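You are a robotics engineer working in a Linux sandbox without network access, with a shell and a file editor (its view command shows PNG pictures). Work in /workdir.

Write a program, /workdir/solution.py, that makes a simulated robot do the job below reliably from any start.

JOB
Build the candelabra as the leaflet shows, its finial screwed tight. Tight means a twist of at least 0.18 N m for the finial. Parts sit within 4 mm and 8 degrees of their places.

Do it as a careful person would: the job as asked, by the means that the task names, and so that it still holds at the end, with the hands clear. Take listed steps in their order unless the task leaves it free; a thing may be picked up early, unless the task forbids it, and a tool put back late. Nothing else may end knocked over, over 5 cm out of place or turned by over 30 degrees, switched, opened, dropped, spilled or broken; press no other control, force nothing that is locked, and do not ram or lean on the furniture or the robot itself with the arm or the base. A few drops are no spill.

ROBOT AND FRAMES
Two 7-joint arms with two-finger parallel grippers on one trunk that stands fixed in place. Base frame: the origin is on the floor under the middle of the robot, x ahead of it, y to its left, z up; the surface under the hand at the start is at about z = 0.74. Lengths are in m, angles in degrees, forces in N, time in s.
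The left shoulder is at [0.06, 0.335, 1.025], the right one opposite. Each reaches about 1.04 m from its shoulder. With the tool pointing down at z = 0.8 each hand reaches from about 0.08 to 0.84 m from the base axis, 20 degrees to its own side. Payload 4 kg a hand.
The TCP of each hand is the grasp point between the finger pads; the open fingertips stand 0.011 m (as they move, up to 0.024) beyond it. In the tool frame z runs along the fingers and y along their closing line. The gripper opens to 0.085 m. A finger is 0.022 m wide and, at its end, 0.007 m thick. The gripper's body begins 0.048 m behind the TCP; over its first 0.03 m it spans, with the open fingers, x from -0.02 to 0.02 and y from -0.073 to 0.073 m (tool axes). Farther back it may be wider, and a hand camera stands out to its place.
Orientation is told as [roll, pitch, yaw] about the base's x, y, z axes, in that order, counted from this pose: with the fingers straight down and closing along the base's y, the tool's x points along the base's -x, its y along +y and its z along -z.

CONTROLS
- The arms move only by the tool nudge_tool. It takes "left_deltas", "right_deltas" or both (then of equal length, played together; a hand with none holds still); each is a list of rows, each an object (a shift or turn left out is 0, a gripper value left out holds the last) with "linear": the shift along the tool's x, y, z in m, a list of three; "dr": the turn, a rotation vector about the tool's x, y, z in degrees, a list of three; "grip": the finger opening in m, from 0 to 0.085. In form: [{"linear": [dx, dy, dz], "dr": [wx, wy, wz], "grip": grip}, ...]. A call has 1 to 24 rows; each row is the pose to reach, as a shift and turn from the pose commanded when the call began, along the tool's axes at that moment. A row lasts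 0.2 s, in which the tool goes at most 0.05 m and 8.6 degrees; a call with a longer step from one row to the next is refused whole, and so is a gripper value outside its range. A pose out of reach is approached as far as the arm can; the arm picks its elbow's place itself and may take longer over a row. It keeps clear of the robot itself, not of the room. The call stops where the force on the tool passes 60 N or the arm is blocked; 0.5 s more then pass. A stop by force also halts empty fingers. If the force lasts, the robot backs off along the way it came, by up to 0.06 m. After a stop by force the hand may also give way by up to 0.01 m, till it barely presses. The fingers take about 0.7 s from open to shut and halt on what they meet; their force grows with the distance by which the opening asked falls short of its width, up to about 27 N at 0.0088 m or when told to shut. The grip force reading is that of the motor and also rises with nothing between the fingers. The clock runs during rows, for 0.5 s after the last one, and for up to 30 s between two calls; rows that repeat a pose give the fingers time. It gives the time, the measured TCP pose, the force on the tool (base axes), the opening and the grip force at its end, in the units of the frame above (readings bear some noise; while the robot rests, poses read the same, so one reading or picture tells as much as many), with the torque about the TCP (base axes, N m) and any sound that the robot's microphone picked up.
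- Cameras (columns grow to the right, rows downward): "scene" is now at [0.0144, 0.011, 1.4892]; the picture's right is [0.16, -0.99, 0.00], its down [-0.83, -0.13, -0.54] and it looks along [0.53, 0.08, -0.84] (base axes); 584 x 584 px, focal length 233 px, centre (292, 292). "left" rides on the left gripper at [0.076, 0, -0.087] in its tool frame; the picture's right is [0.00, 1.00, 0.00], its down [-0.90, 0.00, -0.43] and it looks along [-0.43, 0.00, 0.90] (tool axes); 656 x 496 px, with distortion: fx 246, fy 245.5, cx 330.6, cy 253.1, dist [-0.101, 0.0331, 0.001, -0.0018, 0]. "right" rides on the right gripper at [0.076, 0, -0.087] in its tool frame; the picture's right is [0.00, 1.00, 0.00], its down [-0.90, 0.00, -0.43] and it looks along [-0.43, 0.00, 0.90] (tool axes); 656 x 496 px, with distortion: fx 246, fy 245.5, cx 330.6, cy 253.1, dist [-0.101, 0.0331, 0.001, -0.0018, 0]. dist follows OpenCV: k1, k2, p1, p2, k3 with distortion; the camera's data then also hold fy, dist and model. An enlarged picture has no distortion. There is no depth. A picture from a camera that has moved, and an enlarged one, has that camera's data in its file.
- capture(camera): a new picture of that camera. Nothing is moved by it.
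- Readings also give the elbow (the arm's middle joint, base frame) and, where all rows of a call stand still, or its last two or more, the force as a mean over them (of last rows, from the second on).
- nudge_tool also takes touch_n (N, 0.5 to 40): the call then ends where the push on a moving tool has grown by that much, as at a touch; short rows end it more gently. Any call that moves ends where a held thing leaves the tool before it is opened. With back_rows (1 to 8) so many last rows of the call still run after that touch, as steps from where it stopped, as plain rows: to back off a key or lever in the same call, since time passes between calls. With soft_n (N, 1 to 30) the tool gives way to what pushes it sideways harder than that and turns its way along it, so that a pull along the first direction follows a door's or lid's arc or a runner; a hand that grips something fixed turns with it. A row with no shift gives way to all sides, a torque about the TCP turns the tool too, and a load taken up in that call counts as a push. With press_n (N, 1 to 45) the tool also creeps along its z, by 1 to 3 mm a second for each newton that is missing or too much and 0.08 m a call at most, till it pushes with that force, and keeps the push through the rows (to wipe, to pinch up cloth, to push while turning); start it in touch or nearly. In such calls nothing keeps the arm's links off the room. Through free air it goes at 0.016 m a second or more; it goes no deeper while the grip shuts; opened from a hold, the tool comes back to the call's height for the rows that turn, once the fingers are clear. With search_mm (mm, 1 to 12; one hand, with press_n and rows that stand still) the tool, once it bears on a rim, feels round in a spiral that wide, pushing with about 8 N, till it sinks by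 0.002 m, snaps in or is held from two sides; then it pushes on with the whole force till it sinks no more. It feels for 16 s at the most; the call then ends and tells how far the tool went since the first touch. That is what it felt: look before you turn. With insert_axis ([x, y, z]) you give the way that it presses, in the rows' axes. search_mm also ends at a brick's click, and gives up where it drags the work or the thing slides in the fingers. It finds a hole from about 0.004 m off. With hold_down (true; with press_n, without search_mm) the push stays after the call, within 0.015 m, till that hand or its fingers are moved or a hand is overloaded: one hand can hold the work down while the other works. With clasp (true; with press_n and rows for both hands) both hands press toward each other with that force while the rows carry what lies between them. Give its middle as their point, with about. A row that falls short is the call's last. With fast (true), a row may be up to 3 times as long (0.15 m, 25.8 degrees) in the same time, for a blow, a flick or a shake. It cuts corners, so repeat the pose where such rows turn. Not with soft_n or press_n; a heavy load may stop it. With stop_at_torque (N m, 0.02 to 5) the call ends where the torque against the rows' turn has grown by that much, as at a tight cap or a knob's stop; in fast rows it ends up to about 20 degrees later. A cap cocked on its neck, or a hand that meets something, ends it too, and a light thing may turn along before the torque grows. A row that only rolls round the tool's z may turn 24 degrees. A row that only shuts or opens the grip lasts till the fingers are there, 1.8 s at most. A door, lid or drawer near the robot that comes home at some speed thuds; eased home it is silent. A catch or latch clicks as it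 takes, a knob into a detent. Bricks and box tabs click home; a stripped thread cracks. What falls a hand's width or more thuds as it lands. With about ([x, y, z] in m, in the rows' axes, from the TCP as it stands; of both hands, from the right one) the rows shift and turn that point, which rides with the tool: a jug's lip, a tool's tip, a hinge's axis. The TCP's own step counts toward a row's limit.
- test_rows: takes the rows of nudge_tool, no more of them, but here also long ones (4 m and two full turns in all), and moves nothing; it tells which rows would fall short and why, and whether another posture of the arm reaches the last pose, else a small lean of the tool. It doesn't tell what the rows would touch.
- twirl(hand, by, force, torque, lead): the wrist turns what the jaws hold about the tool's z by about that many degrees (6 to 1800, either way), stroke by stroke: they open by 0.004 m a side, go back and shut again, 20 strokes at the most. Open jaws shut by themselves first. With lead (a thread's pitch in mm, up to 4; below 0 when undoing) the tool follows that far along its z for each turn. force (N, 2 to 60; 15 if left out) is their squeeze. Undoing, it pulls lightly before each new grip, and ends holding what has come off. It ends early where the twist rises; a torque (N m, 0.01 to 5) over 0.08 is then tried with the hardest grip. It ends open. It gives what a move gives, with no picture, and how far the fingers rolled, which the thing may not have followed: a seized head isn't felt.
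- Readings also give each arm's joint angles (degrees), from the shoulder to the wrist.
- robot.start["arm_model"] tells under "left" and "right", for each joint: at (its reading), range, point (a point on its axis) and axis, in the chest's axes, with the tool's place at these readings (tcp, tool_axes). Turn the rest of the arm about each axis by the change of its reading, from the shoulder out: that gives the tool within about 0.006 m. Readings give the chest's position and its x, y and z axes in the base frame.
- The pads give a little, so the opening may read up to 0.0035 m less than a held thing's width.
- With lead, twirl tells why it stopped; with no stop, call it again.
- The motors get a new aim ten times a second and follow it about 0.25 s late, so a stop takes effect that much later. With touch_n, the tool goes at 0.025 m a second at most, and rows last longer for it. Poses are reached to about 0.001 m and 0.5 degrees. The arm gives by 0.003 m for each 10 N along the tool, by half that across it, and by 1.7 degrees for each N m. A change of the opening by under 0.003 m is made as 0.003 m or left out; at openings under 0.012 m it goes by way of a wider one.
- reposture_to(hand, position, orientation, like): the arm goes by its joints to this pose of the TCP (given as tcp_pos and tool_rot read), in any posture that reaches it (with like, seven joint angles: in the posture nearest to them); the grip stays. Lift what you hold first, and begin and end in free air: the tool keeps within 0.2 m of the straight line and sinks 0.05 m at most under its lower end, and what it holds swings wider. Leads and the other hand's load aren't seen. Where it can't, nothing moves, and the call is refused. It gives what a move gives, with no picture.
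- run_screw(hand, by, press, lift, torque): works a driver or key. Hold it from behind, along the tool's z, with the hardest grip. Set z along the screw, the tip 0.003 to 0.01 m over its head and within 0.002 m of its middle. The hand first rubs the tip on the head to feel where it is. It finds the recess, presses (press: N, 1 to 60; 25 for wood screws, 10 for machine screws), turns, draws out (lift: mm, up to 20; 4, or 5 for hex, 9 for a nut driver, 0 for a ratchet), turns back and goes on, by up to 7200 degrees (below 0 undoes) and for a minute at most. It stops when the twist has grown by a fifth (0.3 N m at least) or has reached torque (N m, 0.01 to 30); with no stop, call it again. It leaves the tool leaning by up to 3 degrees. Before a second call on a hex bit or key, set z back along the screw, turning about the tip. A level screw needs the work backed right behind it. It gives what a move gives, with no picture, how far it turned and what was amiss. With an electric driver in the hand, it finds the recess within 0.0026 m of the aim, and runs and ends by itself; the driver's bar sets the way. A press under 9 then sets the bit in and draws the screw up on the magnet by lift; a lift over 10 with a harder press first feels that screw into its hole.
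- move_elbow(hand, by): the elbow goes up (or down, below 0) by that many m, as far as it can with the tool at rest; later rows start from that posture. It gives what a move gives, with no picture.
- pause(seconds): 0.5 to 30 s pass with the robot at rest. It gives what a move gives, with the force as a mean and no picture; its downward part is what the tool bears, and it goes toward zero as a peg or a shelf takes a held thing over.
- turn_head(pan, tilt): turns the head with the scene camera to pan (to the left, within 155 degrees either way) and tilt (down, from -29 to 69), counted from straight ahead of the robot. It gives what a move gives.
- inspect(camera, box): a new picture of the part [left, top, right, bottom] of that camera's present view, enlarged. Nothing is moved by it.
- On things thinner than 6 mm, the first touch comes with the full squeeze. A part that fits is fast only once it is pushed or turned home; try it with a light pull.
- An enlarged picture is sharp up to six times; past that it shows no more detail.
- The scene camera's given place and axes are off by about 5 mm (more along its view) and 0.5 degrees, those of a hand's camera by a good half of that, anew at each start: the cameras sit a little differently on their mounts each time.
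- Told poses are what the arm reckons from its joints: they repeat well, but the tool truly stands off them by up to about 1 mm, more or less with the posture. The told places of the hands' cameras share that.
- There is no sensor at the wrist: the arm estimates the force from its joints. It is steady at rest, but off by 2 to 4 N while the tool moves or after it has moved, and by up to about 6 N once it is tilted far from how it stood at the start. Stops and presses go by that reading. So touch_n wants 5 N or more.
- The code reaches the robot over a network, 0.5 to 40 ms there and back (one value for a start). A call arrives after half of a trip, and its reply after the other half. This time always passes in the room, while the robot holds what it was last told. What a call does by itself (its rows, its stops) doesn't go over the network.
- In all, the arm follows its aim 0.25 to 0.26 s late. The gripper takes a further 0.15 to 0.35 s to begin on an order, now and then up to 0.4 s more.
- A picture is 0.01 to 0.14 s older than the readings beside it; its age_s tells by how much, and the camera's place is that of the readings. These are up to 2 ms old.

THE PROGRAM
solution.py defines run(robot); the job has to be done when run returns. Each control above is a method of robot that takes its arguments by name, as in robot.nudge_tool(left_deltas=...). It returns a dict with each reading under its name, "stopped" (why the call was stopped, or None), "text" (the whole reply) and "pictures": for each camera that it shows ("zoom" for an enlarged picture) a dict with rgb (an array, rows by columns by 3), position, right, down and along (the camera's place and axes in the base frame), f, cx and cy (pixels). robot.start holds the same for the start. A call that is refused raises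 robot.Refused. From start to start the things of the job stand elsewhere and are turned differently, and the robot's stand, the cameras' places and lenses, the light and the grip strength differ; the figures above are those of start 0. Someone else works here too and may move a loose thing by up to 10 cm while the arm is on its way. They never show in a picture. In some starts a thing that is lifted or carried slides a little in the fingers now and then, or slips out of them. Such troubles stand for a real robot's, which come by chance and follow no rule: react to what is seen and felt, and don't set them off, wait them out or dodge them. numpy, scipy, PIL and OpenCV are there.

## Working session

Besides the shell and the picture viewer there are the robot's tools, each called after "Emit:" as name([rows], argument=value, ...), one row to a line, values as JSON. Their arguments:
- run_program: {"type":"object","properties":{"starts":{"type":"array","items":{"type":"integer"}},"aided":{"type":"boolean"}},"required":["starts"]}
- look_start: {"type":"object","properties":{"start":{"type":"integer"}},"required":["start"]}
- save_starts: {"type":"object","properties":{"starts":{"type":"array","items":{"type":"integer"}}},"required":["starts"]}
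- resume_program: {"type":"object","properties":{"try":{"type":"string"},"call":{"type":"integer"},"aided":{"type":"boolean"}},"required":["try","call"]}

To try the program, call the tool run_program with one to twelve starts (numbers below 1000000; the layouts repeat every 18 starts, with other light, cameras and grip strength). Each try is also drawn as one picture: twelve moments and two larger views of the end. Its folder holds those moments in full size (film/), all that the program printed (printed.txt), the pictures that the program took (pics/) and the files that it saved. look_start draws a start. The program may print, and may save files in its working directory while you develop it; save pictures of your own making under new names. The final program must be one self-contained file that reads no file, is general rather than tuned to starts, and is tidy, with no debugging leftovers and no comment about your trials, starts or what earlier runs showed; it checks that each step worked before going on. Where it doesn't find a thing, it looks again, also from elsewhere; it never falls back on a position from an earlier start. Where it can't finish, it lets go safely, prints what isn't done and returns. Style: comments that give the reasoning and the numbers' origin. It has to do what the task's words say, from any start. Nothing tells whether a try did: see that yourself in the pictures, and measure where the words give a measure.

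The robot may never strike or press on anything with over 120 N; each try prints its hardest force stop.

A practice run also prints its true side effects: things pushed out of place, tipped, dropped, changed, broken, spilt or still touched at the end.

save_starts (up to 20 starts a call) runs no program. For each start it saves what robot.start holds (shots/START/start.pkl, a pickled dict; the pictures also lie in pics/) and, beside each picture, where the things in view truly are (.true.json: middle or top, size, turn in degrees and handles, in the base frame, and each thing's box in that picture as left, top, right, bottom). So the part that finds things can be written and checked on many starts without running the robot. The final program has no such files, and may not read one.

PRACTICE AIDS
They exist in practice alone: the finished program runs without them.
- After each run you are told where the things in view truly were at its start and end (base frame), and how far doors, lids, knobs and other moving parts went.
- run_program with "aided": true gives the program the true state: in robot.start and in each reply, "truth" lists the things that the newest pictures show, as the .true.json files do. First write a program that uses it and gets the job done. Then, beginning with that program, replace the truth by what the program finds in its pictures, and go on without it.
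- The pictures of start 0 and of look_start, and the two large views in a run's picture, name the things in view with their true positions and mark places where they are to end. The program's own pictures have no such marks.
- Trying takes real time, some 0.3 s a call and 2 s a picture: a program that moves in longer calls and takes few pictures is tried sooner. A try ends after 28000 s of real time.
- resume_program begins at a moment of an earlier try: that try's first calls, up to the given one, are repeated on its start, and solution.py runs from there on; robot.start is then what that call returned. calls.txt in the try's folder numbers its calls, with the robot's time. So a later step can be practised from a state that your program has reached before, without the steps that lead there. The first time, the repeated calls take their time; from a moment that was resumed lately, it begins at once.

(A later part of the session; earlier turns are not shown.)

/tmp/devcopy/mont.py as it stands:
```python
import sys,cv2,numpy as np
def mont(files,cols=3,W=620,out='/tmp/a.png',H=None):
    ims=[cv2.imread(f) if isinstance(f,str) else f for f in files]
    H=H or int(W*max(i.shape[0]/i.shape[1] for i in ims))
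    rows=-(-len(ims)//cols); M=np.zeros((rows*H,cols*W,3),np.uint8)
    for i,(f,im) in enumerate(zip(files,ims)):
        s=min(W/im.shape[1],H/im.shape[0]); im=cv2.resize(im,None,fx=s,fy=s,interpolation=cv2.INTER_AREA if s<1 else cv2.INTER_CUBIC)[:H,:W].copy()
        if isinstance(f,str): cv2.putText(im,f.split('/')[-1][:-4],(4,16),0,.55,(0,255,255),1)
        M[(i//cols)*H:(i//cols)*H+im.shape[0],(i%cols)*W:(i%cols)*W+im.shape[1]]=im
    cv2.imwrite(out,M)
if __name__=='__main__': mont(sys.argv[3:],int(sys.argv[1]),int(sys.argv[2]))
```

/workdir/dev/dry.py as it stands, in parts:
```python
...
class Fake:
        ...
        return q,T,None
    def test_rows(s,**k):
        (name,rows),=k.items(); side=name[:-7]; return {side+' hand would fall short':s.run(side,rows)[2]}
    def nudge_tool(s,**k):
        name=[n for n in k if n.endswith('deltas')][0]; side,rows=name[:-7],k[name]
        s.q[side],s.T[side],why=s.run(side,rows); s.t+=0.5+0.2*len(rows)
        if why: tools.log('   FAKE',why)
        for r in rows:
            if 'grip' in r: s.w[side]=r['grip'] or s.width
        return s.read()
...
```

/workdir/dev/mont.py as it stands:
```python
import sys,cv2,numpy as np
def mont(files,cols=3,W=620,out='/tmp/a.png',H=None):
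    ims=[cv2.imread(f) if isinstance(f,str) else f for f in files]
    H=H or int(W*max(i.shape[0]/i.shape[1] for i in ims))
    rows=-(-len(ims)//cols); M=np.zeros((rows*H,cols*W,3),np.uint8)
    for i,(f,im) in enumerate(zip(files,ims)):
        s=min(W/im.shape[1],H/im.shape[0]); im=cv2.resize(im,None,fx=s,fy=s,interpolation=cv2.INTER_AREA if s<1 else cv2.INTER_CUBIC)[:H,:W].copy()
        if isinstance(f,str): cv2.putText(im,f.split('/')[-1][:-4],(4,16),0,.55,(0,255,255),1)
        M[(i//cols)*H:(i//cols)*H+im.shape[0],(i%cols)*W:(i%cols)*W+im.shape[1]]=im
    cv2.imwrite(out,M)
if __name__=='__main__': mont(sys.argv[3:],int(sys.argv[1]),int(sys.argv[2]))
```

Emit:
run_program(starts=[83,84,85,86,87,88,89,90,91,92,93,94])

```text
start 83: the program ran to its end; ended at 2349 s after 1086 calls; force stops 0; side effects: none; picture: runs/043_start83/film.png
truly, at the start (base frame, m): candelabra foot middle [0.579, 0.072, 0.814], turned 126.0 degrees; crystal ball middle [0.432, 0.173, 0.765], turned -169.0 degrees; arm hub middle [0.505, 0.309, 0.753], turned 102.0 degrees; candle arm middle [0.352, -0.157, 0.768], turned -107.0 degrees; drip dish middle [0.409, 0.368, 0.749], turned 71.0 degrees; taper candle middle [0.425, 0.46, 0.81], turned -90.0 degrees; candle arm middle [0.39, 0.06, 0.768], turned 132.0 degrees; drip dish middle [0.423, 0.553, 0.749], turned 115.0 degrees; taper candle middle [0.483, 0.46, 0.81], turned -90.0 degrees; candle arm middle [0.468, -0.181, 0.777], turned 155.0 degrees; drip dish middle [0.682, 0.337, 0.749], turned -30.0 degrees; taper candle middle [0.541, 0.46, 0.81], turned -90.0 degrees; candle arm middle [0.655, -0.15, 0.769], turned -1.0 degrees; drip dish middle [0.573, 0.578, 0.749], turned -49.0 degrees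; taper candle middle [0.599, 0.46, 0.81], turned -90.0 degrees; finial middle [0.635, 0.224, 0.753], turned 124.0 degrees
truly, at the end (base frame, m): candelabra foot middle [0.622, 0.112, 0.814], turned 139.0 degrees; crystal ball middle [0.622, 0.112, 0.825], turned -125.0 degrees; arm hub middle [0.622, 0.112, 0.863], turned 128.0 degrees; candle arm middle [0.665, 0.056, 0.885], turned -52.0 degrees; drip dish middle [0.553, 0.2, 0.898], turned 77.0 degrees; taper candle middle [0.425, 0.46, 0.81], turned -90.0 degrees; candle arm middle [0.578, 0.169, 0.885], turned 128.0 degrees; drip dish middle [0.686, 0.174, 0.767], turned 0.0 degrees; taper candle middle [0.46, 0.357, 0.804], turned -59.0 degrees; candle arm middle [0.565, 0.069, 0.885], turned -142.0 degrees; drip dish middle [0.533, 0.045, 0.898], turned -58.0 degrees; taper candle middle [0.553, 0.202, 0.958], turned -110.0 degrees; candle arm middle [0.652, 0.2, 0.756], turned -64.0 degrees; drip dish middle [0.69, 0.024, 0.899], turned -65.0 degrees; taper candle middle [0.532, 0.044, 0.958], turned -132.0 degrees; finial middle [0.622, 0.112, 0.906], turned 105.0 degrees
Looking again: the left hand didn't arrive: stopped in row 3 (left hand): the held thing left the tool; the commanded pose is now the measured one
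Looking again: the left hand didn't arrive: it fell short
Looking again: the arm isn't where it was
Looking again: no arm is to be found
Looking again: the left hand didn't arrive: stopped in row 8 (left hand): the force on the tool changed by as much as was asked; the commanded pose now lies on the row's line, as far along as the tool got
Looking again: no arm is to be found
Looking again: the left hand didn't arrive: stopped in row 9 (left hand): the force on the tool changed by as much as was asked; the commanded pose now lies on the row's line, as far along as the tool got
Looking again: no arm is to be found
Looking again: no arm is to be found
Looking again: no arm is to be found
Looking again: the left hand didn't arrive: stopped in row 10 (left hand): the force on the tool changed by as much as was asked; the commanded pose now lies on the row's line, as far along as the tool got
Not done: place the arm, place the dish, place the candle, place the candle, place the candle.

start 84: the program ran to its end; ended at 1141 s after 596 calls; force stops 0; side effects: none; picture: runs/043_start84/film.png
truly, at the start (base frame, m): candelabra foot middle [0.679, 0.036, 0.814], turned -90.0 degrees; crystal ball middle [0.674, 0.196, 0.765], turned 10.0 degrees; arm hub middle [0.586, 0.531, 0.753], turned -113.0 degrees; candle arm middle [0.523, 0.051, 0.768], turned 89.0 degrees; drip dish middle [0.766, 0.264, 0.749], turned -7.0 degrees; taper candle middle [0.475, 0.41, 0.81], turned -90.0 degrees; candle arm middle [0.463, -0.248, 0.773], turned 4.0 degrees; drip dish middle [0.589, 0.2, 0.749], turned 55.0 degrees; taper candle middle [0.533, 0.41, 0.81], turned -90.0 degrees; candle arm middle [0.71, -0.158, 0.768], turned -87.0 degrees;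 drip dish middle [0.458, 0.32, 0.749], turned 131.0 degrees; taper candle middle [0.591, 0.41, 0.81], turned -90.0 degrees; candle arm middle [0.482, -0.068, 0.768], turned 165.0 degrees; drip dish middle [0.74, 0.455, 0.749], turned -172.0 degrees; taper candle middle [0.649, 0.41, 0.81], turned -90.0 degrees; finial middle [0.481, 0.231, 0.753], turned -153.0 degrees
truly, at the end (base frame, m): candelabra foot middle [0.636, 0.062, 0.814], turned -92.0 degrees; crystal ball middle [0.636, 0.062, 0.825], turned 12.0 degrees; arm hub middle [0.636, 0.062, 0.863], turned -149.0 degrees; candle arm middle [0.599, 0.123, 0.885], turned 121.0 degrees; drip dish middle [0.58, 0.157, 0.898], turned -26.0 degrees; taper candle middle [0.693, -0.035, 0.958], turned -84.0 degrees; candle arm middle [0.672, 0.0, 0.885], turned -59.0 degrees; drip dish middle [0.54, 0.006, 0.898], turned 29.0 degrees; taper candle middle [0.733, 0.119, 0.958], turned -145.0 degrees; candle arm middle [0.697, 0.098, 0.885], turned 31.0 degrees; drip dish middle [0.731, 0.118, 0.898], turned 73.0 degrees; taper candle middle [0.578, 0.159, 0.958], turned -109.0 degrees; candle arm middle [0.574, 0.025, 0.885], turned -149.0 degrees; drip dish middle [0.692, -0.033, 0.898], turned 171.0 degrees; taper candle middle [0.539, 0.004, 0.958], turned -134.0 degrees; finial middle [0.636, 0.062, 0.906], turned -146.0 degrees
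Looking again: the left hand didn't arrive: stopped in row 2 (left hand): the held thing left the tool; the commanded pose is now the measured one
The candelabra is built.

start 85: the program ran to its end; ended at 905 s after 458 calls; force stops 0; side effects: none; picture: runs/043_start85/film.png
truly, at the start (base frame, m): candelabra foot middle [0.385, -0.026, 0.814], turned 59.0 degrees; crystal ball middle [0.567, -0.068, 0.765], turned -50.0 degrees; arm hub middle [0.563, 0.088, 0.753], turned -100.0 degrees; candle arm middle [0.418, -0.282, 0.769], turned 158.0 degrees; drip dish middle [0.398, 0.153, 0.749], turned -4.0 degrees; taper candle middle [0.498, 0.226, 0.81], turned -85.0 degrees; candle arm middle [0.516, -0.306, 0.778], turned -93.0 degrees; drip dish middle [0.312, 0.327, 0.749], turned 97.0 degrees; taper candle middle [0.556, 0.231, 0.81], turned -85.0 degrees; candle arm middle [0.602, -0.172, 0.768], turned -150.0 degrees; drip dish middle [0.674, -0.033, 0.749], turned 106.0 degrees; taper candle middle [0.614, 0.237, 0.81], turned -85.0 degrees; candle arm middle [0.583, -0.356, 0.757], turned -31.0 degrees; drip dish middle [0.412, 0.306, 0.749], turned 153.0 degrees; taper candle middle [0.671, 0.242, 0.81], turned -85.0 degrees; finial middle [0.652, 0.295, 0.753], turned 171.0 degrees
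truly, at the end (base frame, m): candelabra foot middle [0.385, -0.026, 0.814], turned 59.0 degrees; crystal ball middle [0.384, -0.026, 0.825], turned -75.0 degrees; arm hub middle [0.384, -0.025, 0.863], turned -145.0 degrees; candle arm middle [0.325, -0.066, 0.885], turned -145.0 degrees; drip dish middle [0.476, 0.038, 0.898], turned -23.0 degrees; taper candle middle [0.477, 0.039, 0.958], turned -107.0 degrees; candle arm middle [0.343, 0.033, 0.885], turned 125.0 degrees; drip dish middle [0.294, -0.089, 0.898], turned 42.0 degrees; taper candle middle [0.449, -0.118, 0.958], turned -116.0 degrees; candle arm middle [0.425, -0.084, 0.885], turned -55.0 degrees; drip dish middle [0.448, -0.117, 0.898], turned 105.0 degrees; taper candle middle [0.319, 0.067, 0.958], turned -117.0 degrees; candle arm middle [0.443, 0.015, 0.885], turned 35.0 degrees; drip dish middle [0.32, 0.065, 0.898], turned 115.0 degrees; taper candle middle [0.291, -0.089, 0.958], turned -142.0 degrees; finial middle [0.385, -0.026, 0.906], turned -172.0 degrees
The candelabra is built.

start 86: the program ran to its end; ended at 827 s after 421 calls; force stops 0; side effects: none; picture: runs/043_start86/film.png
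truly, at the start (base frame, m): candelabra foot middle [0.567, 0.099, 0.814], turned -136.0 degrees; crystal ball middle [0.482, 0.325, 0.765], turned 23.0 degrees; arm hub middle [0.609, 0.314, 0.753], turned -85.0 degrees; candle arm middle [0.493, -0.226, 0.769], turned -107.0 degrees; drip dish middle [0.428, 0.429, 0.749], turned -84.0 degrees; taper candle middle [0.515, 0.487, 0.81], turned -90.0 degrees; candle arm middle [0.56, -0.121, 0.778], turned -86.0 degrees; drip dish middle [0.576, 0.402, 0.749], turned -104.0 degrees; taper candle middle [0.573, 0.487, 0.81], turned -90.0 degrees; candle arm middle [0.668, -0.168, 0.772], turned 45.0 degrees; drip dish middle [0.694, 0.375, 0.749], turned -21.0 degrees; taper candle middle [0.631, 0.487, 0.81], turned -90.0 degrees; candle arm middle [0.78, 0.115, 0.768], turned -56.0 degrees; drip dish middle [0.7, 0.28, 0.749], turned -79.0 degrees; taper candle middle [0.689, 0.486, 0.81], turned -90.0 degrees; finial middle [0.771, 0.223, 0.753], turned -77.0 degrees
truly, at the end (base frame, m): candelabra foot middle [0.567, 0.099, 0.814], turned -136.0 degrees; crystal ball middle [0.568, 0.099, 0.825], turned 75.0 degrees; arm hub middle [0.567, 0.099, 0.863], turned -65.0 degrees; candle arm middle [0.632, 0.129, 0.885], turned 25.0 degrees; drip dish middle [0.615, -0.002, 0.898], turned -122.0 degrees; taper candle middle [0.519, 0.201, 0.958], turned -122.0 degrees; candle arm middle [0.598, 0.034, 0.885], turned -65.0 degrees; drip dish middle [0.467, 0.051, 0.898], turned -141.0 degrees; taper candle middle [0.465, 0.051, 0.958], turned -145.0 degrees; candle arm middle [0.537, 0.164, 0.885], turned 115.0 degrees; drip dish middle [0.668, 0.145, 0.898], turned -40.0 degrees; taper candle middle [0.616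, -0.003, 0.958], turned -137.0 degrees; candle arm middle [0.503, 0.068, 0.885], turned -155.0 degrees; drip dish middle [0.519, 0.199, 0.898], turned -83.0 degrees; taper candle middle [0.669, 0.146, 0.958], turned -134.0 degrees; finial middle [0.567, 0.099, 0.906], turned -153.0 degrees
The candelabra is built.

start 87: the program ran to its end; ended at 1224 s after 661 calls; force stops 0; side effects: none; picture: runs/043_start87/film.png
truly, at the start (base frame, m): candelabra foot middle [0.612, 0.04, 0.814], turned -67.0 degrees; crystal ball middle [0.527, 0.197, 0.765], turned -100.0 degrees; arm hub middle [0.686, 0.214, 0.753], turned -151.0 degrees; candle arm middle [0.444, 0.058, 0.768], turned -67.0 degrees; drip dish middle [0.706, 0.494, 0.749], turned 171.0 degrees; taper candle middle [0.475, 0.41, 0.81], turned -90.0 degrees; candle arm middle [0.428, -0.257, 0.769], turned -166.0 degrees; drip dish middle [0.423, 0.269, 0.749], turned -99.0 degrees; taper candle middle [0.533, 0.41, 0.81], turned -90.0 degrees; candle arm middle [0.724, -0.132, 0.768], turned -93.0 degrees; drip dish middle [0.793, 0.116, 0.749], turned -119.0 degrees; taper candle middle [0.591, 0.41, 0.81], turned -90.0 degrees; candle arm middle [0.584, -0.245, 0.773], turned -167.0 degrees; drip dish middle [0.657, 0.313, 0.749], turned -28.0 degrees; taper candle middle [0.649, 0.41, 0.81], turned -90.0 degrees; finial middle [0.791, 0.427, 0.753], turned -83.0 degrees
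truly, at the end (base frame, m): candelabra foot middle [0.675, 0.1, 0.814], turned -66.0 degrees; crystal ball middle [0.675, 0.101, 0.825], turned -46.0 degrees; arm hub middle [0.675, 0.101, 0.863], turned -155.0 degrees; candle arm middle [0.61, 0.071, 0.885], turned -155.0 degrees; drip dish middle [0.722, 0.0, 0.898], turned 151.0 degrees; taper candle middle [0.722, -0.002, 0.958], turned -83.0 degrees; candle arm middle [0.705, 0.036, 0.885], turned -65.0 degrees; drip dish middle [0.775, 0.147, 0.898], turned -12.0 degrees; taper candle middle [0.778, 0.148, 0.958], turned -176.0 degrees; candle arm middle [0.645, 0.166, 0.885], turned 115.0 degrees; drip dish middle [0.574, 0.055, 0.898], turned 105.0 degrees; taper candle middle [0.628, 0.204, 0.958], turned -105.0 degrees; candle arm middle [0.74, 0.131, 0.885], turned 25.0 degrees; drip dish middle [0.629, 0.202, 0.898], turned -37.0 degrees; taper candle middle [0.573, 0.054, 0.958], turned -134.0 degrees; finial middle [0.675, 0.1, 0.906], turned -91.0 degrees
The candelabra is built.

start 88: the program ran to its end; ended at 989 s after 509 calls; force stops 0; side effects: none; picture: runs/043_start88/film.png
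truly, at the start (base frame, m): candelabra foot middle [0.544, -0.022, 0.814], turned -99.0 degrees; crystal ball middle [0.495, 0.434, 0.765], turned -88.0 degrees; arm hub middle [0.552, 0.167, 0.753], turned 14.0 degrees; candle arm middle [0.456, -0.398, 0.768], turned -29.0 degrees; drip dish middle [0.41, 0.257, 0.749], turned -79.0 degrees; taper candle middle [0.419, 0.352, 0.81], turned -92.0 degrees; candle arm middle [0.697, -0.174, 0.768], turned 91.0 degrees; drip dish middle [0.673, 0.478, 0.749], turned 13.0 degrees; taper candle middle [0.477, 0.35, 0.81], turned -92.0 degrees; candle arm middle [0.54, -0.305, 0.753], turned 165.0 degrees; drip dish middle [0.66, 0.25, 0.749], turned -28.0 degrees; taper candle middle [0.535, 0.348, 0.81], turned -92.0 degrees; candle arm middle [0.731, 0.106, 0.768], turned 149.0 degrees; drip dish middle [0.772, 0.347, 0.749], turned 174.0 degrees; taper candle middle [0.593, 0.345, 0.81], turned -92.0 degrees; finial middle [0.414, -0.022, 0.753], turned -28.0 degrees
truly, at the end (base frame, m): candelabra foot middle [0.544, -0.021, 0.814], turned -99.0 degrees; crystal ball middle [0.544, -0.022, 0.825], turned -106.0 degrees; arm hub middle [0.544, -0.022, 0.863], turned -41.0 degrees; candle arm middle [0.598, -0.069, 0.885], turned -41.0 degrees; drip dish middle [0.471, -0.105, 0.898], turned -108.0 degrees; taper candle middle [0.629, -0.096, 0.958], turned -113.0 degrees; candle arm middle [0.49, 0.025, 0.885], turned 139.0 degrees; drip dish middle [0.618, 0.062, 0.898], turned -26.0 degrees; taper candle middle [0.47, -0.107, 0.958], turned -139.0 degrees; candle arm middle [0.497, -0.076, 0.885], turned -131.0 degrees; drip dish middle [0.461, 0.051, 0.898], turned -51.0 degrees; taper candle middle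 [0.618, 0.063, 0.958], turned -116.0 degrees; candle arm middle [0.591, 0.032, 0.885], turned 49.0 degrees; drip dish middle [0.628, -0.095, 0.898], turned 148.0 degrees; taper candle middle [0.459, 0.052, 0.958], turned -124.0 degrees; finial middle [0.544, -0.021, 0.906], turned -105.0 degrees
The candelabra is built.

start 89: the program ran to its end; ended at 898 s after 451 calls; force stops 0; side effects: none; picture: runs/043_start89/film.png
truly, at the start (base frame, m): candelabra foot middle [0.498, 0.071, 0.814], turned -93.0 degrees; crystal ball middle [0.71, 0.11, 0.765], turned 24.0 degrees; arm hub middle [0.424, 0.196, 0.753], turned -84.0 degrees; candle arm middle [0.643, -0.091, 0.768], turned 91.0 degrees; drip dish middle [0.323, 0.276, 0.749], turned 171.0 degrees; taper candle middle [0.459, 0.407, 0.81], turned -92.0 degrees; candle arm middle [0.35, -0.239, 0.777], turned 25.0 degrees; drip dish middle [0.581, 0.293, 0.749], turned -63.0 degrees; taper candle middle [0.517, 0.405, 0.81], turned -92.0 degrees; candle arm middle [0.531, -0.087, 0.768], turned 0.0 degrees; drip dish middle [0.338, 0.39, 0.749], turned -83.0 degrees; taper candle middle [0.575, 0.402, 0.81], turned -92.0 degrees; candle arm middle [0.379, -0.036, 0.768], turned -91.0 degrees; drip dish middle [0.7, 0.232, 0.749], turned 179.0 degrees; taper candle middle [0.633, 0.4, 0.81], turned -92.0 degrees; finial middle [0.606, 0.197, 0.753], turned 174.0 degrees
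truly, at the end (base frame, m): candelabra foot middle [0.498, 0.071, 0.814], turned -93.0 degrees; crystal ball middle [0.499, 0.071, 0.825], turned 15.0 degrees; arm hub middle [0.499, 0.071, 0.863], turned -81.0 degrees; candle arm middle [0.428, 0.06, 0.885], turned -171.0 degrees; drip dish middle [0.482, 0.181, 0.898], turned -175.0 degrees; taper candle middle [0.518, -0.04, 0.958], turned -144.0 degrees; candle arm middle [0.569, 0.082, 0.885], turned 9.0 degrees; drip dish middle [0.608, 0.088, 0.898], turned -81.0 degrees; taper candle middle [0.61, 0.089, 0.958], turned -129.0 degrees; candle arm middle [0.488, 0.142, 0.885], turned 99.0 degrees; drip dish middle [0.516, -0.039, 0.898], turned -141.0 degrees; taper candle middle [0.482, 0.183, 0.958], turned -119.0 degrees; candle arm middle [0.51, 0.001, 0.885], turned -81.0 degrees; drip dish middle [0.388, 0.054, 0.898], turned 143.0 degrees; taper candle middle [0.387, 0.053, 0.958], turned -140.0 degrees; finial middle [0.498, 0.071, 0.906], turned -158.0 degrees
The candelabra is built.

start 90: the program ran to its end; ended at 897 s after 445 calls; force stops 0; side effects: none; picture: runs/043_start90/film.png
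truly, at the start (base frame, m): candelabra foot middle [0.481, 0.051, 0.814], turned -47.0 degrees; crystal ball middle [0.274, 0.256, 0.765], turned 175.0 degrees; arm hub middle [0.487, 0.223, 0.753], turned 113.0 degrees; candle arm middle [0.396, -0.322, 0.768], turned 93.0 degrees; drip dish middle [0.281, 0.381, 0.749], turned -126.0 degrees; taper candle middle [0.324, 0.462, 0.81], turned -89.0 degrees; candle arm middle [0.309, 0.011, 0.768], turned 88.0 degrees; drip dish middle [0.351, 0.277, 0.749], turned -100.0 degrees; taper candle middle [0.382, 0.463, 0.81], turned -89.0 degrees; candle arm middle [0.562, -0.238, 0.768], turned 2.0 degrees; drip dish middle [0.459, 0.578, 0.749], turned 148.0 degrees; taper candle middle [0.44, 0.464, 0.81], turned -89.0 degrees; candle arm middle [0.66, 0.158, 0.768], turned 118.0 degrees; drip dish middle [0.41, 0.374, 0.749], turned -12.0 degrees; taper candle middle [0.498, 0.465, 0.81], turned -89.0 degrees; finial middle [0.6, 0.308, 0.753], turned -134.0 degrees
truly, at the end (base frame, m): candelabra foot middle [0.482, 0.051, 0.814], turned -48.0 degrees; crystal ball middle [0.482, 0.051, 0.825], turned 164.0 degrees; arm hub middle [0.482, 0.051, 0.863], turned 129.0 degrees; candle arm middle [0.526, -0.005, 0.885], turned -51.0 degrees; drip dish middle [0.412, 0.137, 0.898], turned -157.0 degrees; taper candle middle [0.411, 0.138, 0.958], turned -133.0 degrees; candle arm middle [0.437, 0.106, 0.885], turned 129.0 degrees; drip dish middle [0.551, -0.036, 0.898], turned -136.0 degrees; taper candle middle [0.393, -0.019, 0.958], turned -159.0 degrees; candle arm middle [0.426, 0.006, 0.885], turned -141.0 degrees; drip dish middle [0.395, -0.018, 0.898], turned 79.0 degrees; taper candle middle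 [0.552, -0.038, 0.958], turned -141.0 degrees; candle arm middle [0.538, 0.095, 0.885], turned 39.0 degrees; drip dish middle [0.57, 0.12, 0.898], turned -23.0 degrees; taper candle middle [0.57, 0.121, 0.958], turned -121.0 degrees; finial middle [0.482, 0.051, 0.906], turned 34.0 degrees
The candelabra is built.

start 91: the program ran to its end; ended at 881 s after 456 calls; force stops 0; side effects: none; picture: runs/043_start91/film.png
truly, at the start (base frame, m): candelabra foot middle [0.572, 0.077, 0.814], turned 13.0 degrees; crystal ball middle [0.345, 0.174, 0.765], turned -180.0 degrees; arm hub middle [0.481, 0.26, 0.753], turned 87.0 degrees; candle arm middle [0.301, -0.204, 0.768], turned 135.0 degrees; drip dish middle [0.331, 0.246, 0.749], turned 180.0 degrees; taper candle middle [0.495, 0.421, 0.81], turned -76.0 degrees; candle arm middle [0.481, -0.225, 0.756], turned -43.0 degrees; drip dish middle [0.343, 0.361, 0.749], turned -66.0 degrees; taper candle middle [0.551, 0.434, 0.81], turned -76.0 degrees; candle arm middle [0.389, -0.04, 0.768], turned -172.0 degrees; drip dish middle [0.6, 0.589, 0.749], turned -139.0 degrees; taper candle middle [0.607, 0.448, 0.81], turned -76.0 degrees; candle arm middle [0.449, 0.085, 0.768], turned 98.0 degrees; drip dish middle [0.73, 0.215, 0.749], turned -85.0 degrees; taper candle middle [0.664, 0.462, 0.81], turned -76.0 degrees; finial middle [0.715, 0.067, 0.753], turned -78.0 degrees
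truly, at the end (base frame, m): candelabra foot middle [0.572, 0.077, 0.814], turned 13.0 degrees; crystal ball middle [0.572, 0.076, 0.825], turned -136.0 degrees; arm hub middle [0.573, 0.077, 0.863], turned 29.0 degrees; candle arm middle [0.635, 0.112, 0.885], turned 29.0 degrees; drip dish middle [0.476, 0.023, 0.898], turned 164.0 degrees; taper candle middle [0.474, 0.021, 0.958], turned -117.0 degrees; candle arm middle [0.608, 0.015, 0.885], turned -61.0 degrees; drip dish middle [0.627, -0.02, 0.898], turned -63.0 degrees; taper candle middle [0.517, 0.175, 0.958], turned -99.0 degrees; candle arm middle [0.51, 0.042, 0.885], turned -151.0 degrees; drip dish middle [0.67, 0.132, 0.898], turned -176.0 degrees; taper candle middle [0.628, -0.021, 0.958], turned -121.0 degrees; candle arm middle [0.538, 0.139, 0.885], turned 119.0 degrees; drip dish middle [0.518, 0.174, 0.898], turned -91.0 degrees; taper candle middle [0.671, 0.132, 0.958], turned -99.0 degrees; finial middle [0.572, 0.077, 0.906], turned -148.0 degrees
The candelabra is built.

start 92: the program ran to its end; ended at 971 s after 500 calls; force stops 0; side effects: none; picture: runs/043_start92/film.png
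truly, at the start (base frame, m): candelabra foot middle [0.518, -0.009, 0.814], turned 17.0 degrees; crystal ball middle [0.592, 0.165, 0.765], turned 147.0 degrees; arm hub middle [0.841, -0.104, 0.753], turned -170.0 degrees; candle arm middle [0.499, -0.326, 0.778], turned -99.0 degrees; drip dish middle [0.466, 0.15, 0.749], turned -13.0 degrees; taper candle middle [0.487, 0.305, 0.81], turned -88.0 degrees; candle arm middle [0.561, -0.336, 0.778], turned -99.0 degrees; drip dish middle [0.739, 0.391, 0.749], turned 88.0 degrees; taper candle middle [0.545, 0.307, 0.81], turned -88.0 degrees; candle arm middle [0.662, -0.404, 0.774], turned 73.0 degrees; drip dish middle [0.732, 0.021, 0.749], turned -12.0 degrees; taper candle middle [0.603, 0.31, 0.81], turned -88.0 degrees; candle arm middle [0.624, -0.155, 0.768], turned 7.0 degrees; drip dish middle [0.858, 0.115, 0.749], turned -174.0 degrees; taper candle middle [0.661, 0.312, 0.81], turned -88.0 degrees; finial middle [0.66, -0.08, 0.753], turned 91.0 degrees
truly, at the end (base frame, m): candelabra foot middle [0.519, -0.009, 0.814], turned 17.0 degrees; crystal ball middle [0.518, -0.008, 0.825], turned 135.0 degrees; arm hub middle [0.519, -0.009, 0.863], turned 139.0 degrees; candle arm middle [0.573, -0.056, 0.885], turned -41.0 degrees; drip dish middle [0.602, -0.083, 0.898], turned -38.0 degrees; taper candle middle [0.593, 0.076, 0.958], turned -105.0 degrees; candle arm middle [0.472, -0.063, 0.885], turned -131.0 degrees; drip dish middle [0.435, 0.064, 0.898], turned 55.0 degrees; taper candle middle [0.434, 0.066, 0.958], turned -124.0 degrees; candle arm middle [0.465, 0.038, 0.885], turned 139.0 degrees; drip dish middle [0.592, 0.075, 0.898], turned -2.0 degrees; taper candle middle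 [0.445, -0.094, 0.958], turned -139.0 degrees; candle arm middle [0.566, 0.045, 0.885], turned 49.0 degrees; drip dish middle [0.445, -0.093, 0.898], turned 125.0 degrees; taper candle middle [0.604, -0.083, 0.958], turned -117.0 degrees; finial middle [0.519, -0.009, 0.906], turned 76.0 degrees
Looking again: no free way for the right hand
The candelabra is built.

start 93: the program ran to its end; ended at 896 s after 461 calls; force stops 0; side effects: none; picture: runs/043_start93/film.png
truly, at the start (base frame, m): candelabra foot middle [0.452, 0.0, 0.814], turned -90.0 degrees; crystal ball middle [0.447, 0.234, 0.765], turned 168.0 degrees; arm hub middle [0.447, 0.131, 0.753], turned -59.0 degrees; candle arm middle [0.273, -0.189, 0.768], turned -104.0 degrees; drip dish middle [0.423, 0.491, 0.749], turned -106.0 degrees; taper candle middle [0.443, 0.328, 0.81], turned -84.0 degrees; candle arm middle [0.588, -0.278, 0.768], turned -110.0 degrees; drip dish middle [0.633, 0.053, 0.749], turned -119.0 degrees; taper candle middle [0.501, 0.334, 0.81], turned -84.0 degrees; candle arm middle [0.289, -0.017, 0.768], turned -16.0 degrees; drip dish middle [0.618, 0.454, 0.749], turned 165.0 degrees; taper candle middle [0.559, 0.34, 0.81], turned -84.0 degrees; candle arm middle [0.612, -0.025, 0.768], turned -177.0 degrees; drip dish middle [0.582, 0.247, 0.749], turned 86.0 degrees; taper candle middle [0.616, 0.345, 0.81], turned -84.0 degrees; finial middle [0.359, 0.225, 0.753], turned 131.0 degrees
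truly, at the end (base frame, m): candelabra foot middle [0.452, 0.0, 0.814], turned -90.0 degrees; crystal ball middle [0.452, 0.0, 0.825], turned 179.0 degrees; arm hub middle [0.452, 0.0, 0.863], turned -47.0 degrees; candle arm middle [0.404, 0.052, 0.885], turned 133.0 degrees; drip dish middle [0.528, -0.082, 0.898], turned -171.0 degrees; taper candle middle [0.535, 0.076, 0.958], turned -113.0 degrees; candle arm middle [0.505, 0.048, 0.885], turned 43.0 degrees; drip dish middle [0.371, -0.076, 0.898], turned -146.0 degrees; taper candle middle [0.37, -0.077, 0.958], turned -140.0 degrees; candle arm middle [0.501, -0.052, 0.885], turned -47.0 degrees; drip dish middle [0.377, 0.082, 0.898], turned 118.0 degrees; taper candle middle [0.377, 0.084, 0.958], turned -127.0 degrees; candle arm middle [0.4, -0.049, 0.885], turned -137.0 degrees; drip dish middle [0.533, 0.075, 0.898], turned 74.0 degrees; taper candle middle [0.529, -0.082, 0.958], turned -134.0 degrees; finial middle [0.452, 0.0, 0.906], turned -88.0 degrees
The candelabra is built.

start 94: the program ran to its end; ended at 2228 s after 1371 calls; force stops 0; side effects: none; picture: runs/043_start94/film.png
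truly, at the start (base frame, m): candelabra foot middle [0.697, -0.01, 0.814], turned 1.0 degrees; crystal ball middle [0.412, 0.12, 0.765], turned -84.0 degrees; arm hub middle [0.527, -0.163, 0.753], turned 88.0 degrees; candle arm middle [0.515, -0.103, 0.753], turned 158.0 degrees; drip dish middle [0.495, 0.415, 0.749], turned -144.0 degrees; taper candle middle [0.328, 0.251, 0.81], turned -72.0 degrees; candle arm middle [0.354, -0.142, 0.768], turned -85.0 degrees; drip dish middle [0.547, 0.057, 0.749], turned 137.0 degrees; taper candle middle [0.383, 0.268, 0.81], turned -72.0 degrees; candle arm middle [0.623, -0.418, 0.768], turned 69.0 degrees; drip dish middle [0.756, 0.184, 0.749], turned -36.0 degrees; taper candle middle [0.438, 0.286, 0.81], turned -72.0 degrees; candle arm middle [0.362, -0.007, 0.753], turned -20.0 degrees; drip dish middle [0.618, 0.241, 0.749], turned -59.0 degrees; taper candle middle [0.493, 0.304, 0.81], turned -72.0 degrees; finial middle [0.604, 0.394, 0.753], turned -138.0 degrees
truly, at the end (base frame, m): candelabra foot middle [0.62, -0.03, 0.814], turned 1.0 degrees; crystal ball middle [0.62, -0.03, 0.825], turned -46.0 degrees; arm hub middle [0.621, -0.03, 0.863], turned 46.0 degrees; candle arm middle [0.671, 0.021, 0.885], turned 46.0 degrees; drip dish middle [0.698, 0.049, 0.899], turned -95.0 degrees; taper candle middle [0.328, 0.251, 0.81], turned -72.0 degrees; candle arm middle [0.571, -0.081, 0.885], turned -134.0 degrees; drip dish middle [0.541, 0.048, 0.899], turned 145.0 degrees; taper candle middle [0.383, 0.268, 0.81], turned -72.0 degrees; candle arm middle [0.671, -0.08, 0.885], turned -44.0 degrees; drip dish middle [0.543, -0.11, 0.899], turned -72.0 degrees; taper candle middle [0.438,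 0.286, 0.81], turned -72.0 degrees; candle arm middle [0.57, 0.02, 0.885], turned 136.0 degrees; drip dish middle [0.198, -0.776, 0.749], turned -143.0 degrees; taper candle middle [0.493, 0.304, 0.81], turned -72.0 degrees; finial middle [0.62, -0.03, 0.906], turned -158.0 degrees
Looking again: the arm isn't where it was
Looking again: the right hand didn't arrive: stopped in row 4 (right hand): the held thing left the tool; the commanded pose is now the measured one
Looking again: no dish is to be found
Looking again: no dish is to be found
Looking again: no dish is to be found
Looking again: no dish is to be found
Looking again: no dish is to be found
Looking again: no dish is to be found
Looking again: no dish is to be found
Looking again: no dish is to be found
Looking again: no dish is to be found
Looking again: no dish is to be found
Looking again: no dish is to be found
Looking again: no dish is to be found
Looking again: no dish is to be found
Looking again: no dish is to be found
Looking again: no dish is to be found
Not done: place the dish, place the candle, place the candle, place the candle, place the candle.
```

```bash
cd /workdir; for s in 83 94; do grep turn_head runs/043_start$s/calls.txt | head -12 | tr '\n' ';'; echo; ls runs/043_start$s/pics | grep zoom.png | sort -n | sed 's/_zoom.png//g' | head -190 | tr '\n' ' '; echo; done
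```

```text
9 18.0 s turn_head;113 180.4 s turn_head;486 1007.1 s turn_head;555 1159.7 s turn_head;619 1315.9 s turn_head;694 1462.6 s turn_head;757 1610.2 s turn_head;831 1748.2 s turn_head;890 1885.5 s turn_head;952 2028.6 s turn_head;1011 2180.3 s turn_head;
012 013 014 015 016 017 024 028 033 038 048 053 057 062 069 081 090 096 108 115 121 136 137 138 139 140 141 146 150 156 167 178 190 200 211 228 234 244 245 252 253 258 263 273 274 280 281 285 293 304 305 311 317 327 328 335 343 353 360 365 375 381 387 398 404 409 421 427 432 442 449 454 464 470 475 486 499 515 531 532 533 534 535 536 541 545 550 554 558 562 566 570 579 584 589 598 602 603 604 605 606 607 612 616 621 625 629 636 640 647 651 658 662 668 669 670 671 672 673 677 682 686 690 694 700 704 711 715 721 725 733 738 745 746 747 748 749 750 755 760 764 768 772 778 782 789 793 799 803 810 811 812 813 814 815 819 823 828 832 836 843 847 854 858 864 868 875 886 887 888 889 890 891 895 899 903 907 911 918 922 928 932 938 942 946 947 948 949 950 951 
10 21.1 s turn_head;446 912.2 s turn_head;536 1051.5 s turn_head;594 1132.8 s turn_head;654 1216.0 s turn_head;714 1299.4 s turn_head;775 1384.8 s turn_head;838 1472.2 s turn_head;895 1554.7 s turn_head;954 1636.3 s turn_head;1014 1725.3 s turn_head;1075 1810.2 s turn_head;
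013 014 015 016 017 018 025 030 034 039 049 054 058 063 070 081 089 101 110 120 131 138 147 158 170 181 195 206 224 229 240 254 264 265 276 286 287 298 308 309 315 324 334 335 341 347 359 360 366 372 383 384 397 409 410 416 421 432 438 448 459 465 471 481 492 493 494 495 497 498 503 507 512 518 523 530 534 541 545 551 555 563 573 579 585 586 587 588 589 590 594 598 605 609 615 619 625 629 636 640 645 646 647 648 649 650 655 659 666 670 677 681 688 692 698 702 706 707 708 709 710 711 715 719 725 729 736 740 746 750 756 760 767 768 769 770 771 772 777 781 788 792 798 802 808 812 819 823 829 830 831 832 833 834 840 844 850 854 860 864 871 875 882 886 894 895 896 897 898 899 903 907 913 917 923 927 933 937 944 948 952 953 954 955 956 957 962 966 972 976 
```

View /workdir/runs/043_start83/film.png

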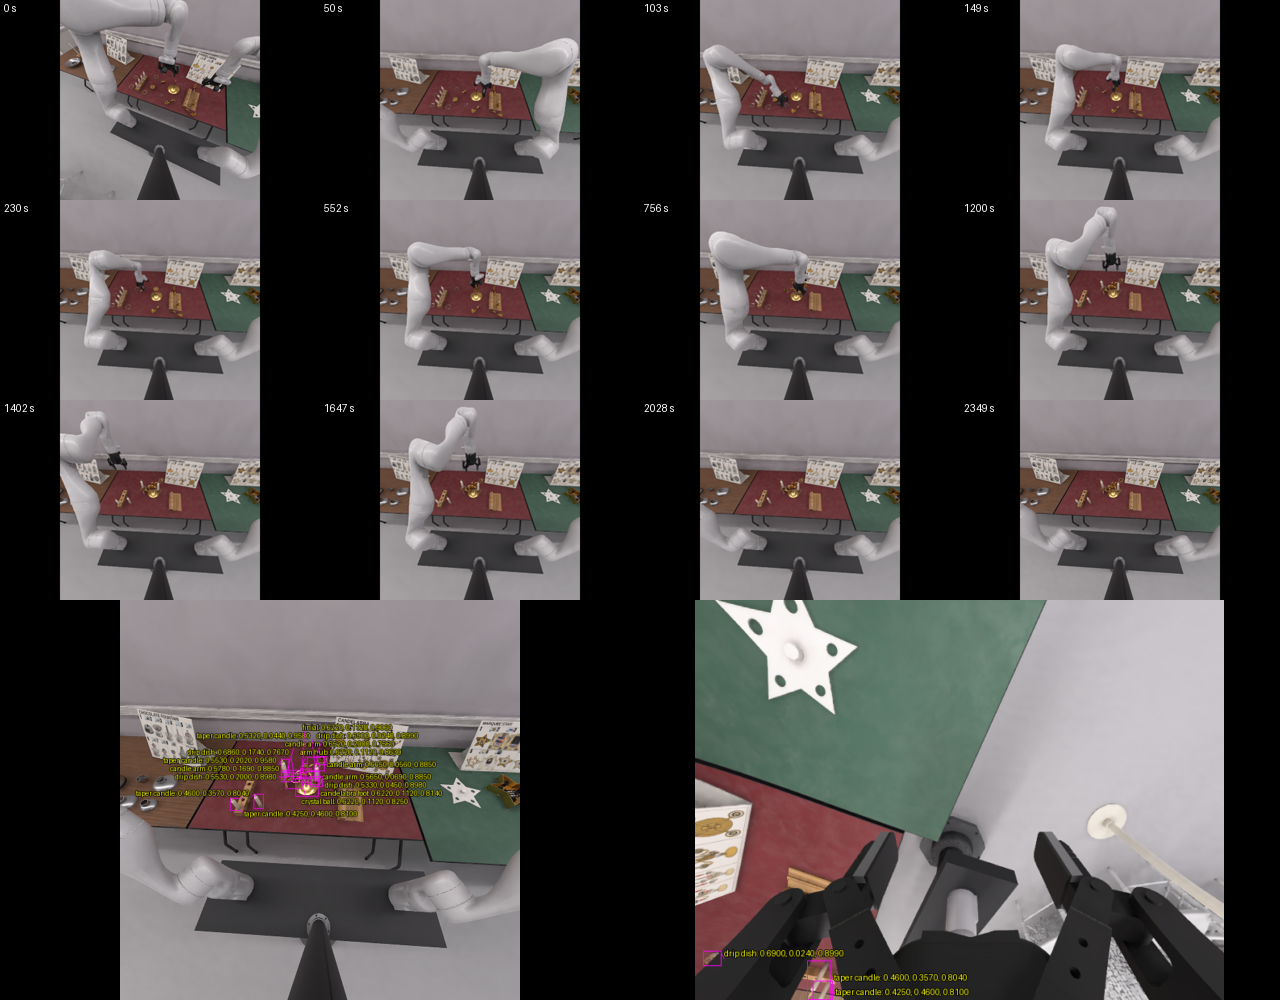

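```bash
cd /workdir; sed -n "425,487p" runs/043_start83/calls.txt | sed 's/nudge_tool/N/;s/test_rows/t/;s/ s / /' | tr '\n' ';'; P=runs/043_start83/pics; python3 dev/mont.py 3 600 $P/470_zoom.png $P/475_zoom.png $P/486_zoom.png $P/499_zoom.png $P/515_zoom.png $P/541_zoom.png; for n in 470 475 486 499 515; do cat $P/${n}_zoom.json; echo; done
```

```text
425 915.1 N;426 916.6 N;427 917.6 pause;428 917.6 inspect;429 918.6 t;430 918.7 t;431 921.4 N;432 922.4 pause;433 922.4 inspect;434 923.5 t;435 924.4 N;436 926.9 N;437 928.0 N;438 929.5 N;439 930.4 N;440 930.7 t;441 934.7 N;442 935.7 pause;443 935.8 inspect;444 939.5 N;445 941.1 N;446 943.0 N;447 946.3 N;448 949.6 N;449 951.5 N;450 952.4 N;451 953.2 N;452 953.2 t;453 953.3 t;454 954.5 N;455 955.5 pause;456 955.5 inspect;457 959.0 N;458 960.6 N;459 962.5 N;460 965.8 N;461 967.5 N;462 969.4 N;463 971.1 N;464 973.0 N;465 974.7 N;466 976.0 N;467 976.8 N;468 976.8 t;469 976.9 t;470 978.1 N;471 979.1 pause;472 979.1 inspect;473 982.2 N;474 984.1 N;475 986.0 N;476 989.3 N;477 992.6 N;478 995.1 N;479 997.0 N;480 998.7 N;481 1000.0 N;482 1000.8 N;483 1001.5 N;484 1001.6 t;485 1006.1 N;486 1007.1 turn_head;487 1007.1 inspect;{"position": [0.6053, 0.1883, 1.1604], "right": [0.1708, -0.9853, 0.003], "down": [-0.893, -0.1535, 0.423], "along": [-0.4163, -0.0749, -0.9061], "f": 705.8, "cx": 322.9, "cy": 296.6, "age_s": 0.118}
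{"position": [0.5617, 0.5945, 0.9527], "right": [0.8676, -0.497, -0.0145], "down": [-0.2726, -0.5, 0.822], "along": [-0.4159, -0.7092, -0.5693], "f": 430.5, "cx": 363.4, "cy": 415.8, "age_s": 0.137}
{"position": [0.6681, 0.1919, 1.0624], "right": [0.9854, 0.1698, -0.0174], "down": [0.1085, -0.5444, 0.8318], "along": [0.1318, -0.8215, -0.5548], "f": 310.6, "cx": 401.1, "cy": 268.7, "age_s": 0.114}
{"position": [0.6671, 0.196, 1.0557], "right": [0.984, 0.1772, -0.0218], "down": [0.1112, -0.5137, 0.8507], "along": [0.1396, -0.8395, -0.5252], "f": 308.8, "cx": 401.5, "cy": 267.3, "age_s": 0.138}
{"position": [0.6695, 0.1966, 1.055], "right": [0.9863, 0.163, -0.0262], "down": [0.1058, -0.5025, 0.8581], "along": [0.1267, -0.8491, -0.5128], "f": 309.5, "cx": 403.6, "cy": 270.8, "age_s": 0.132}
```

View /tmp/a.png

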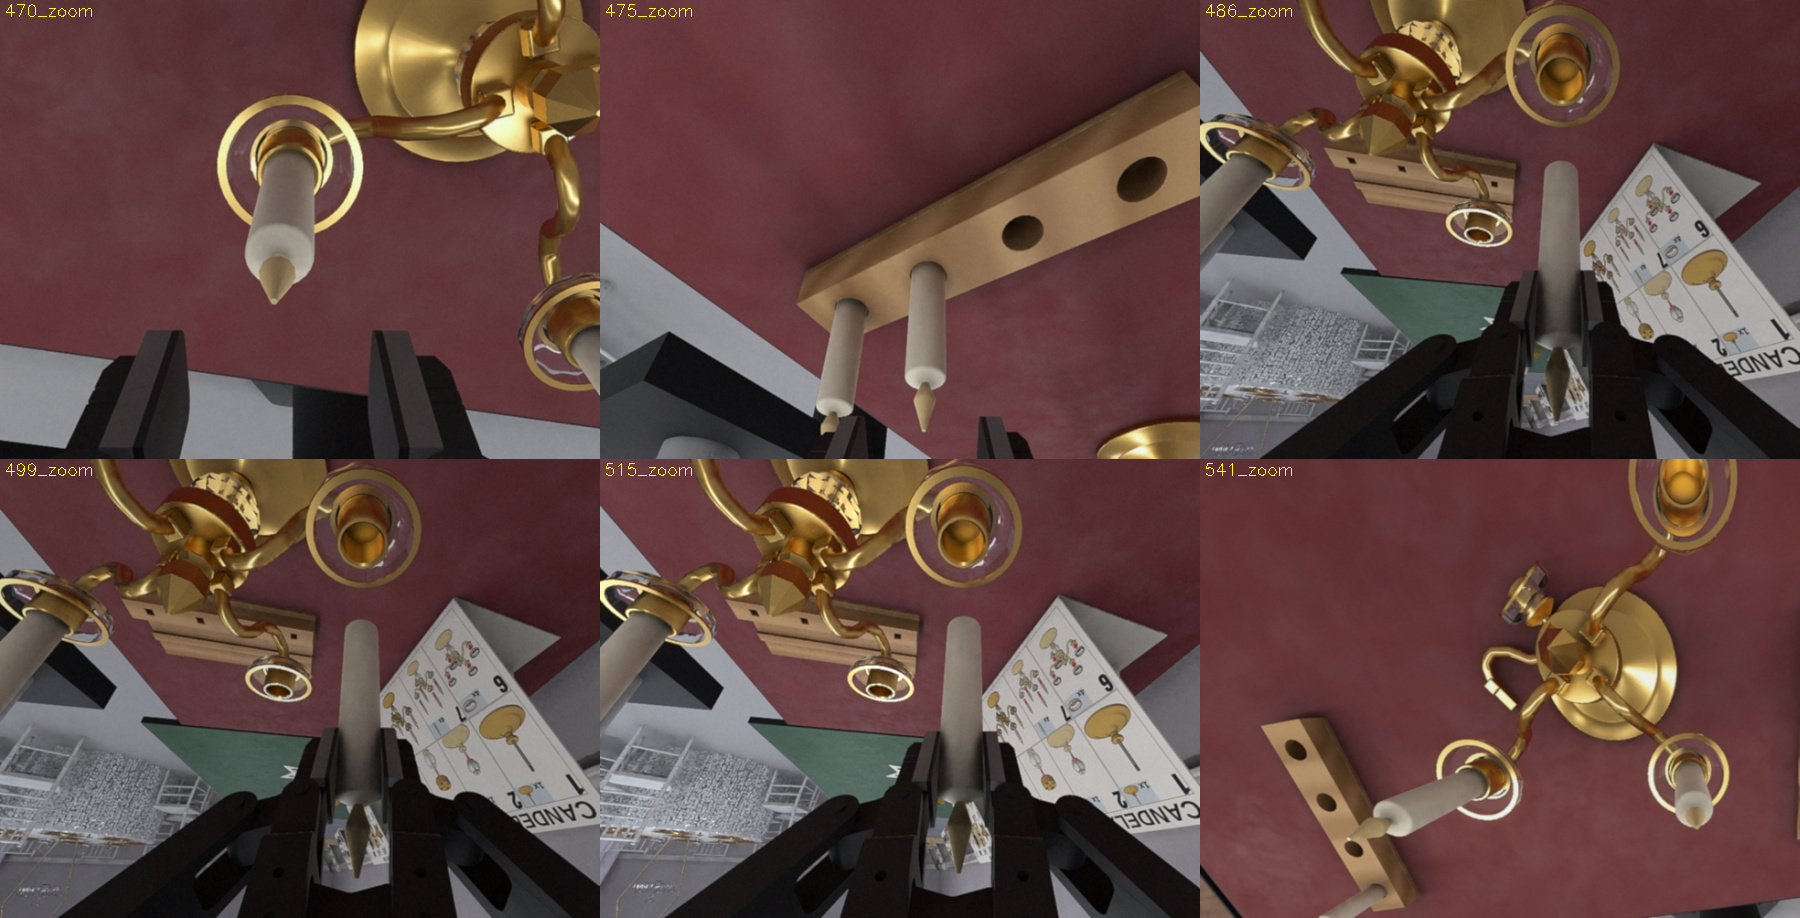

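```bash
cd /workdir; cmp solution.py dev/final_v2.py && echo same; wc solution.py; ls; ls -d */043* 2>/dev/null | head -20; python3 -m py_compile solution.py && echo ok
```

```text
same
  2194  14943 114855 solution.py
__pycache__
dev
pics
runs
shots
solution.py
start0
runs/043_start83
runs/043_start84
runs/043_start85
runs/043_start86
runs/043_start87
runs/043_start88
runs/043_start89
runs/043_start90
runs/043_start91
runs/043_start92
runs/043_start93
runs/043_start94
ok
```

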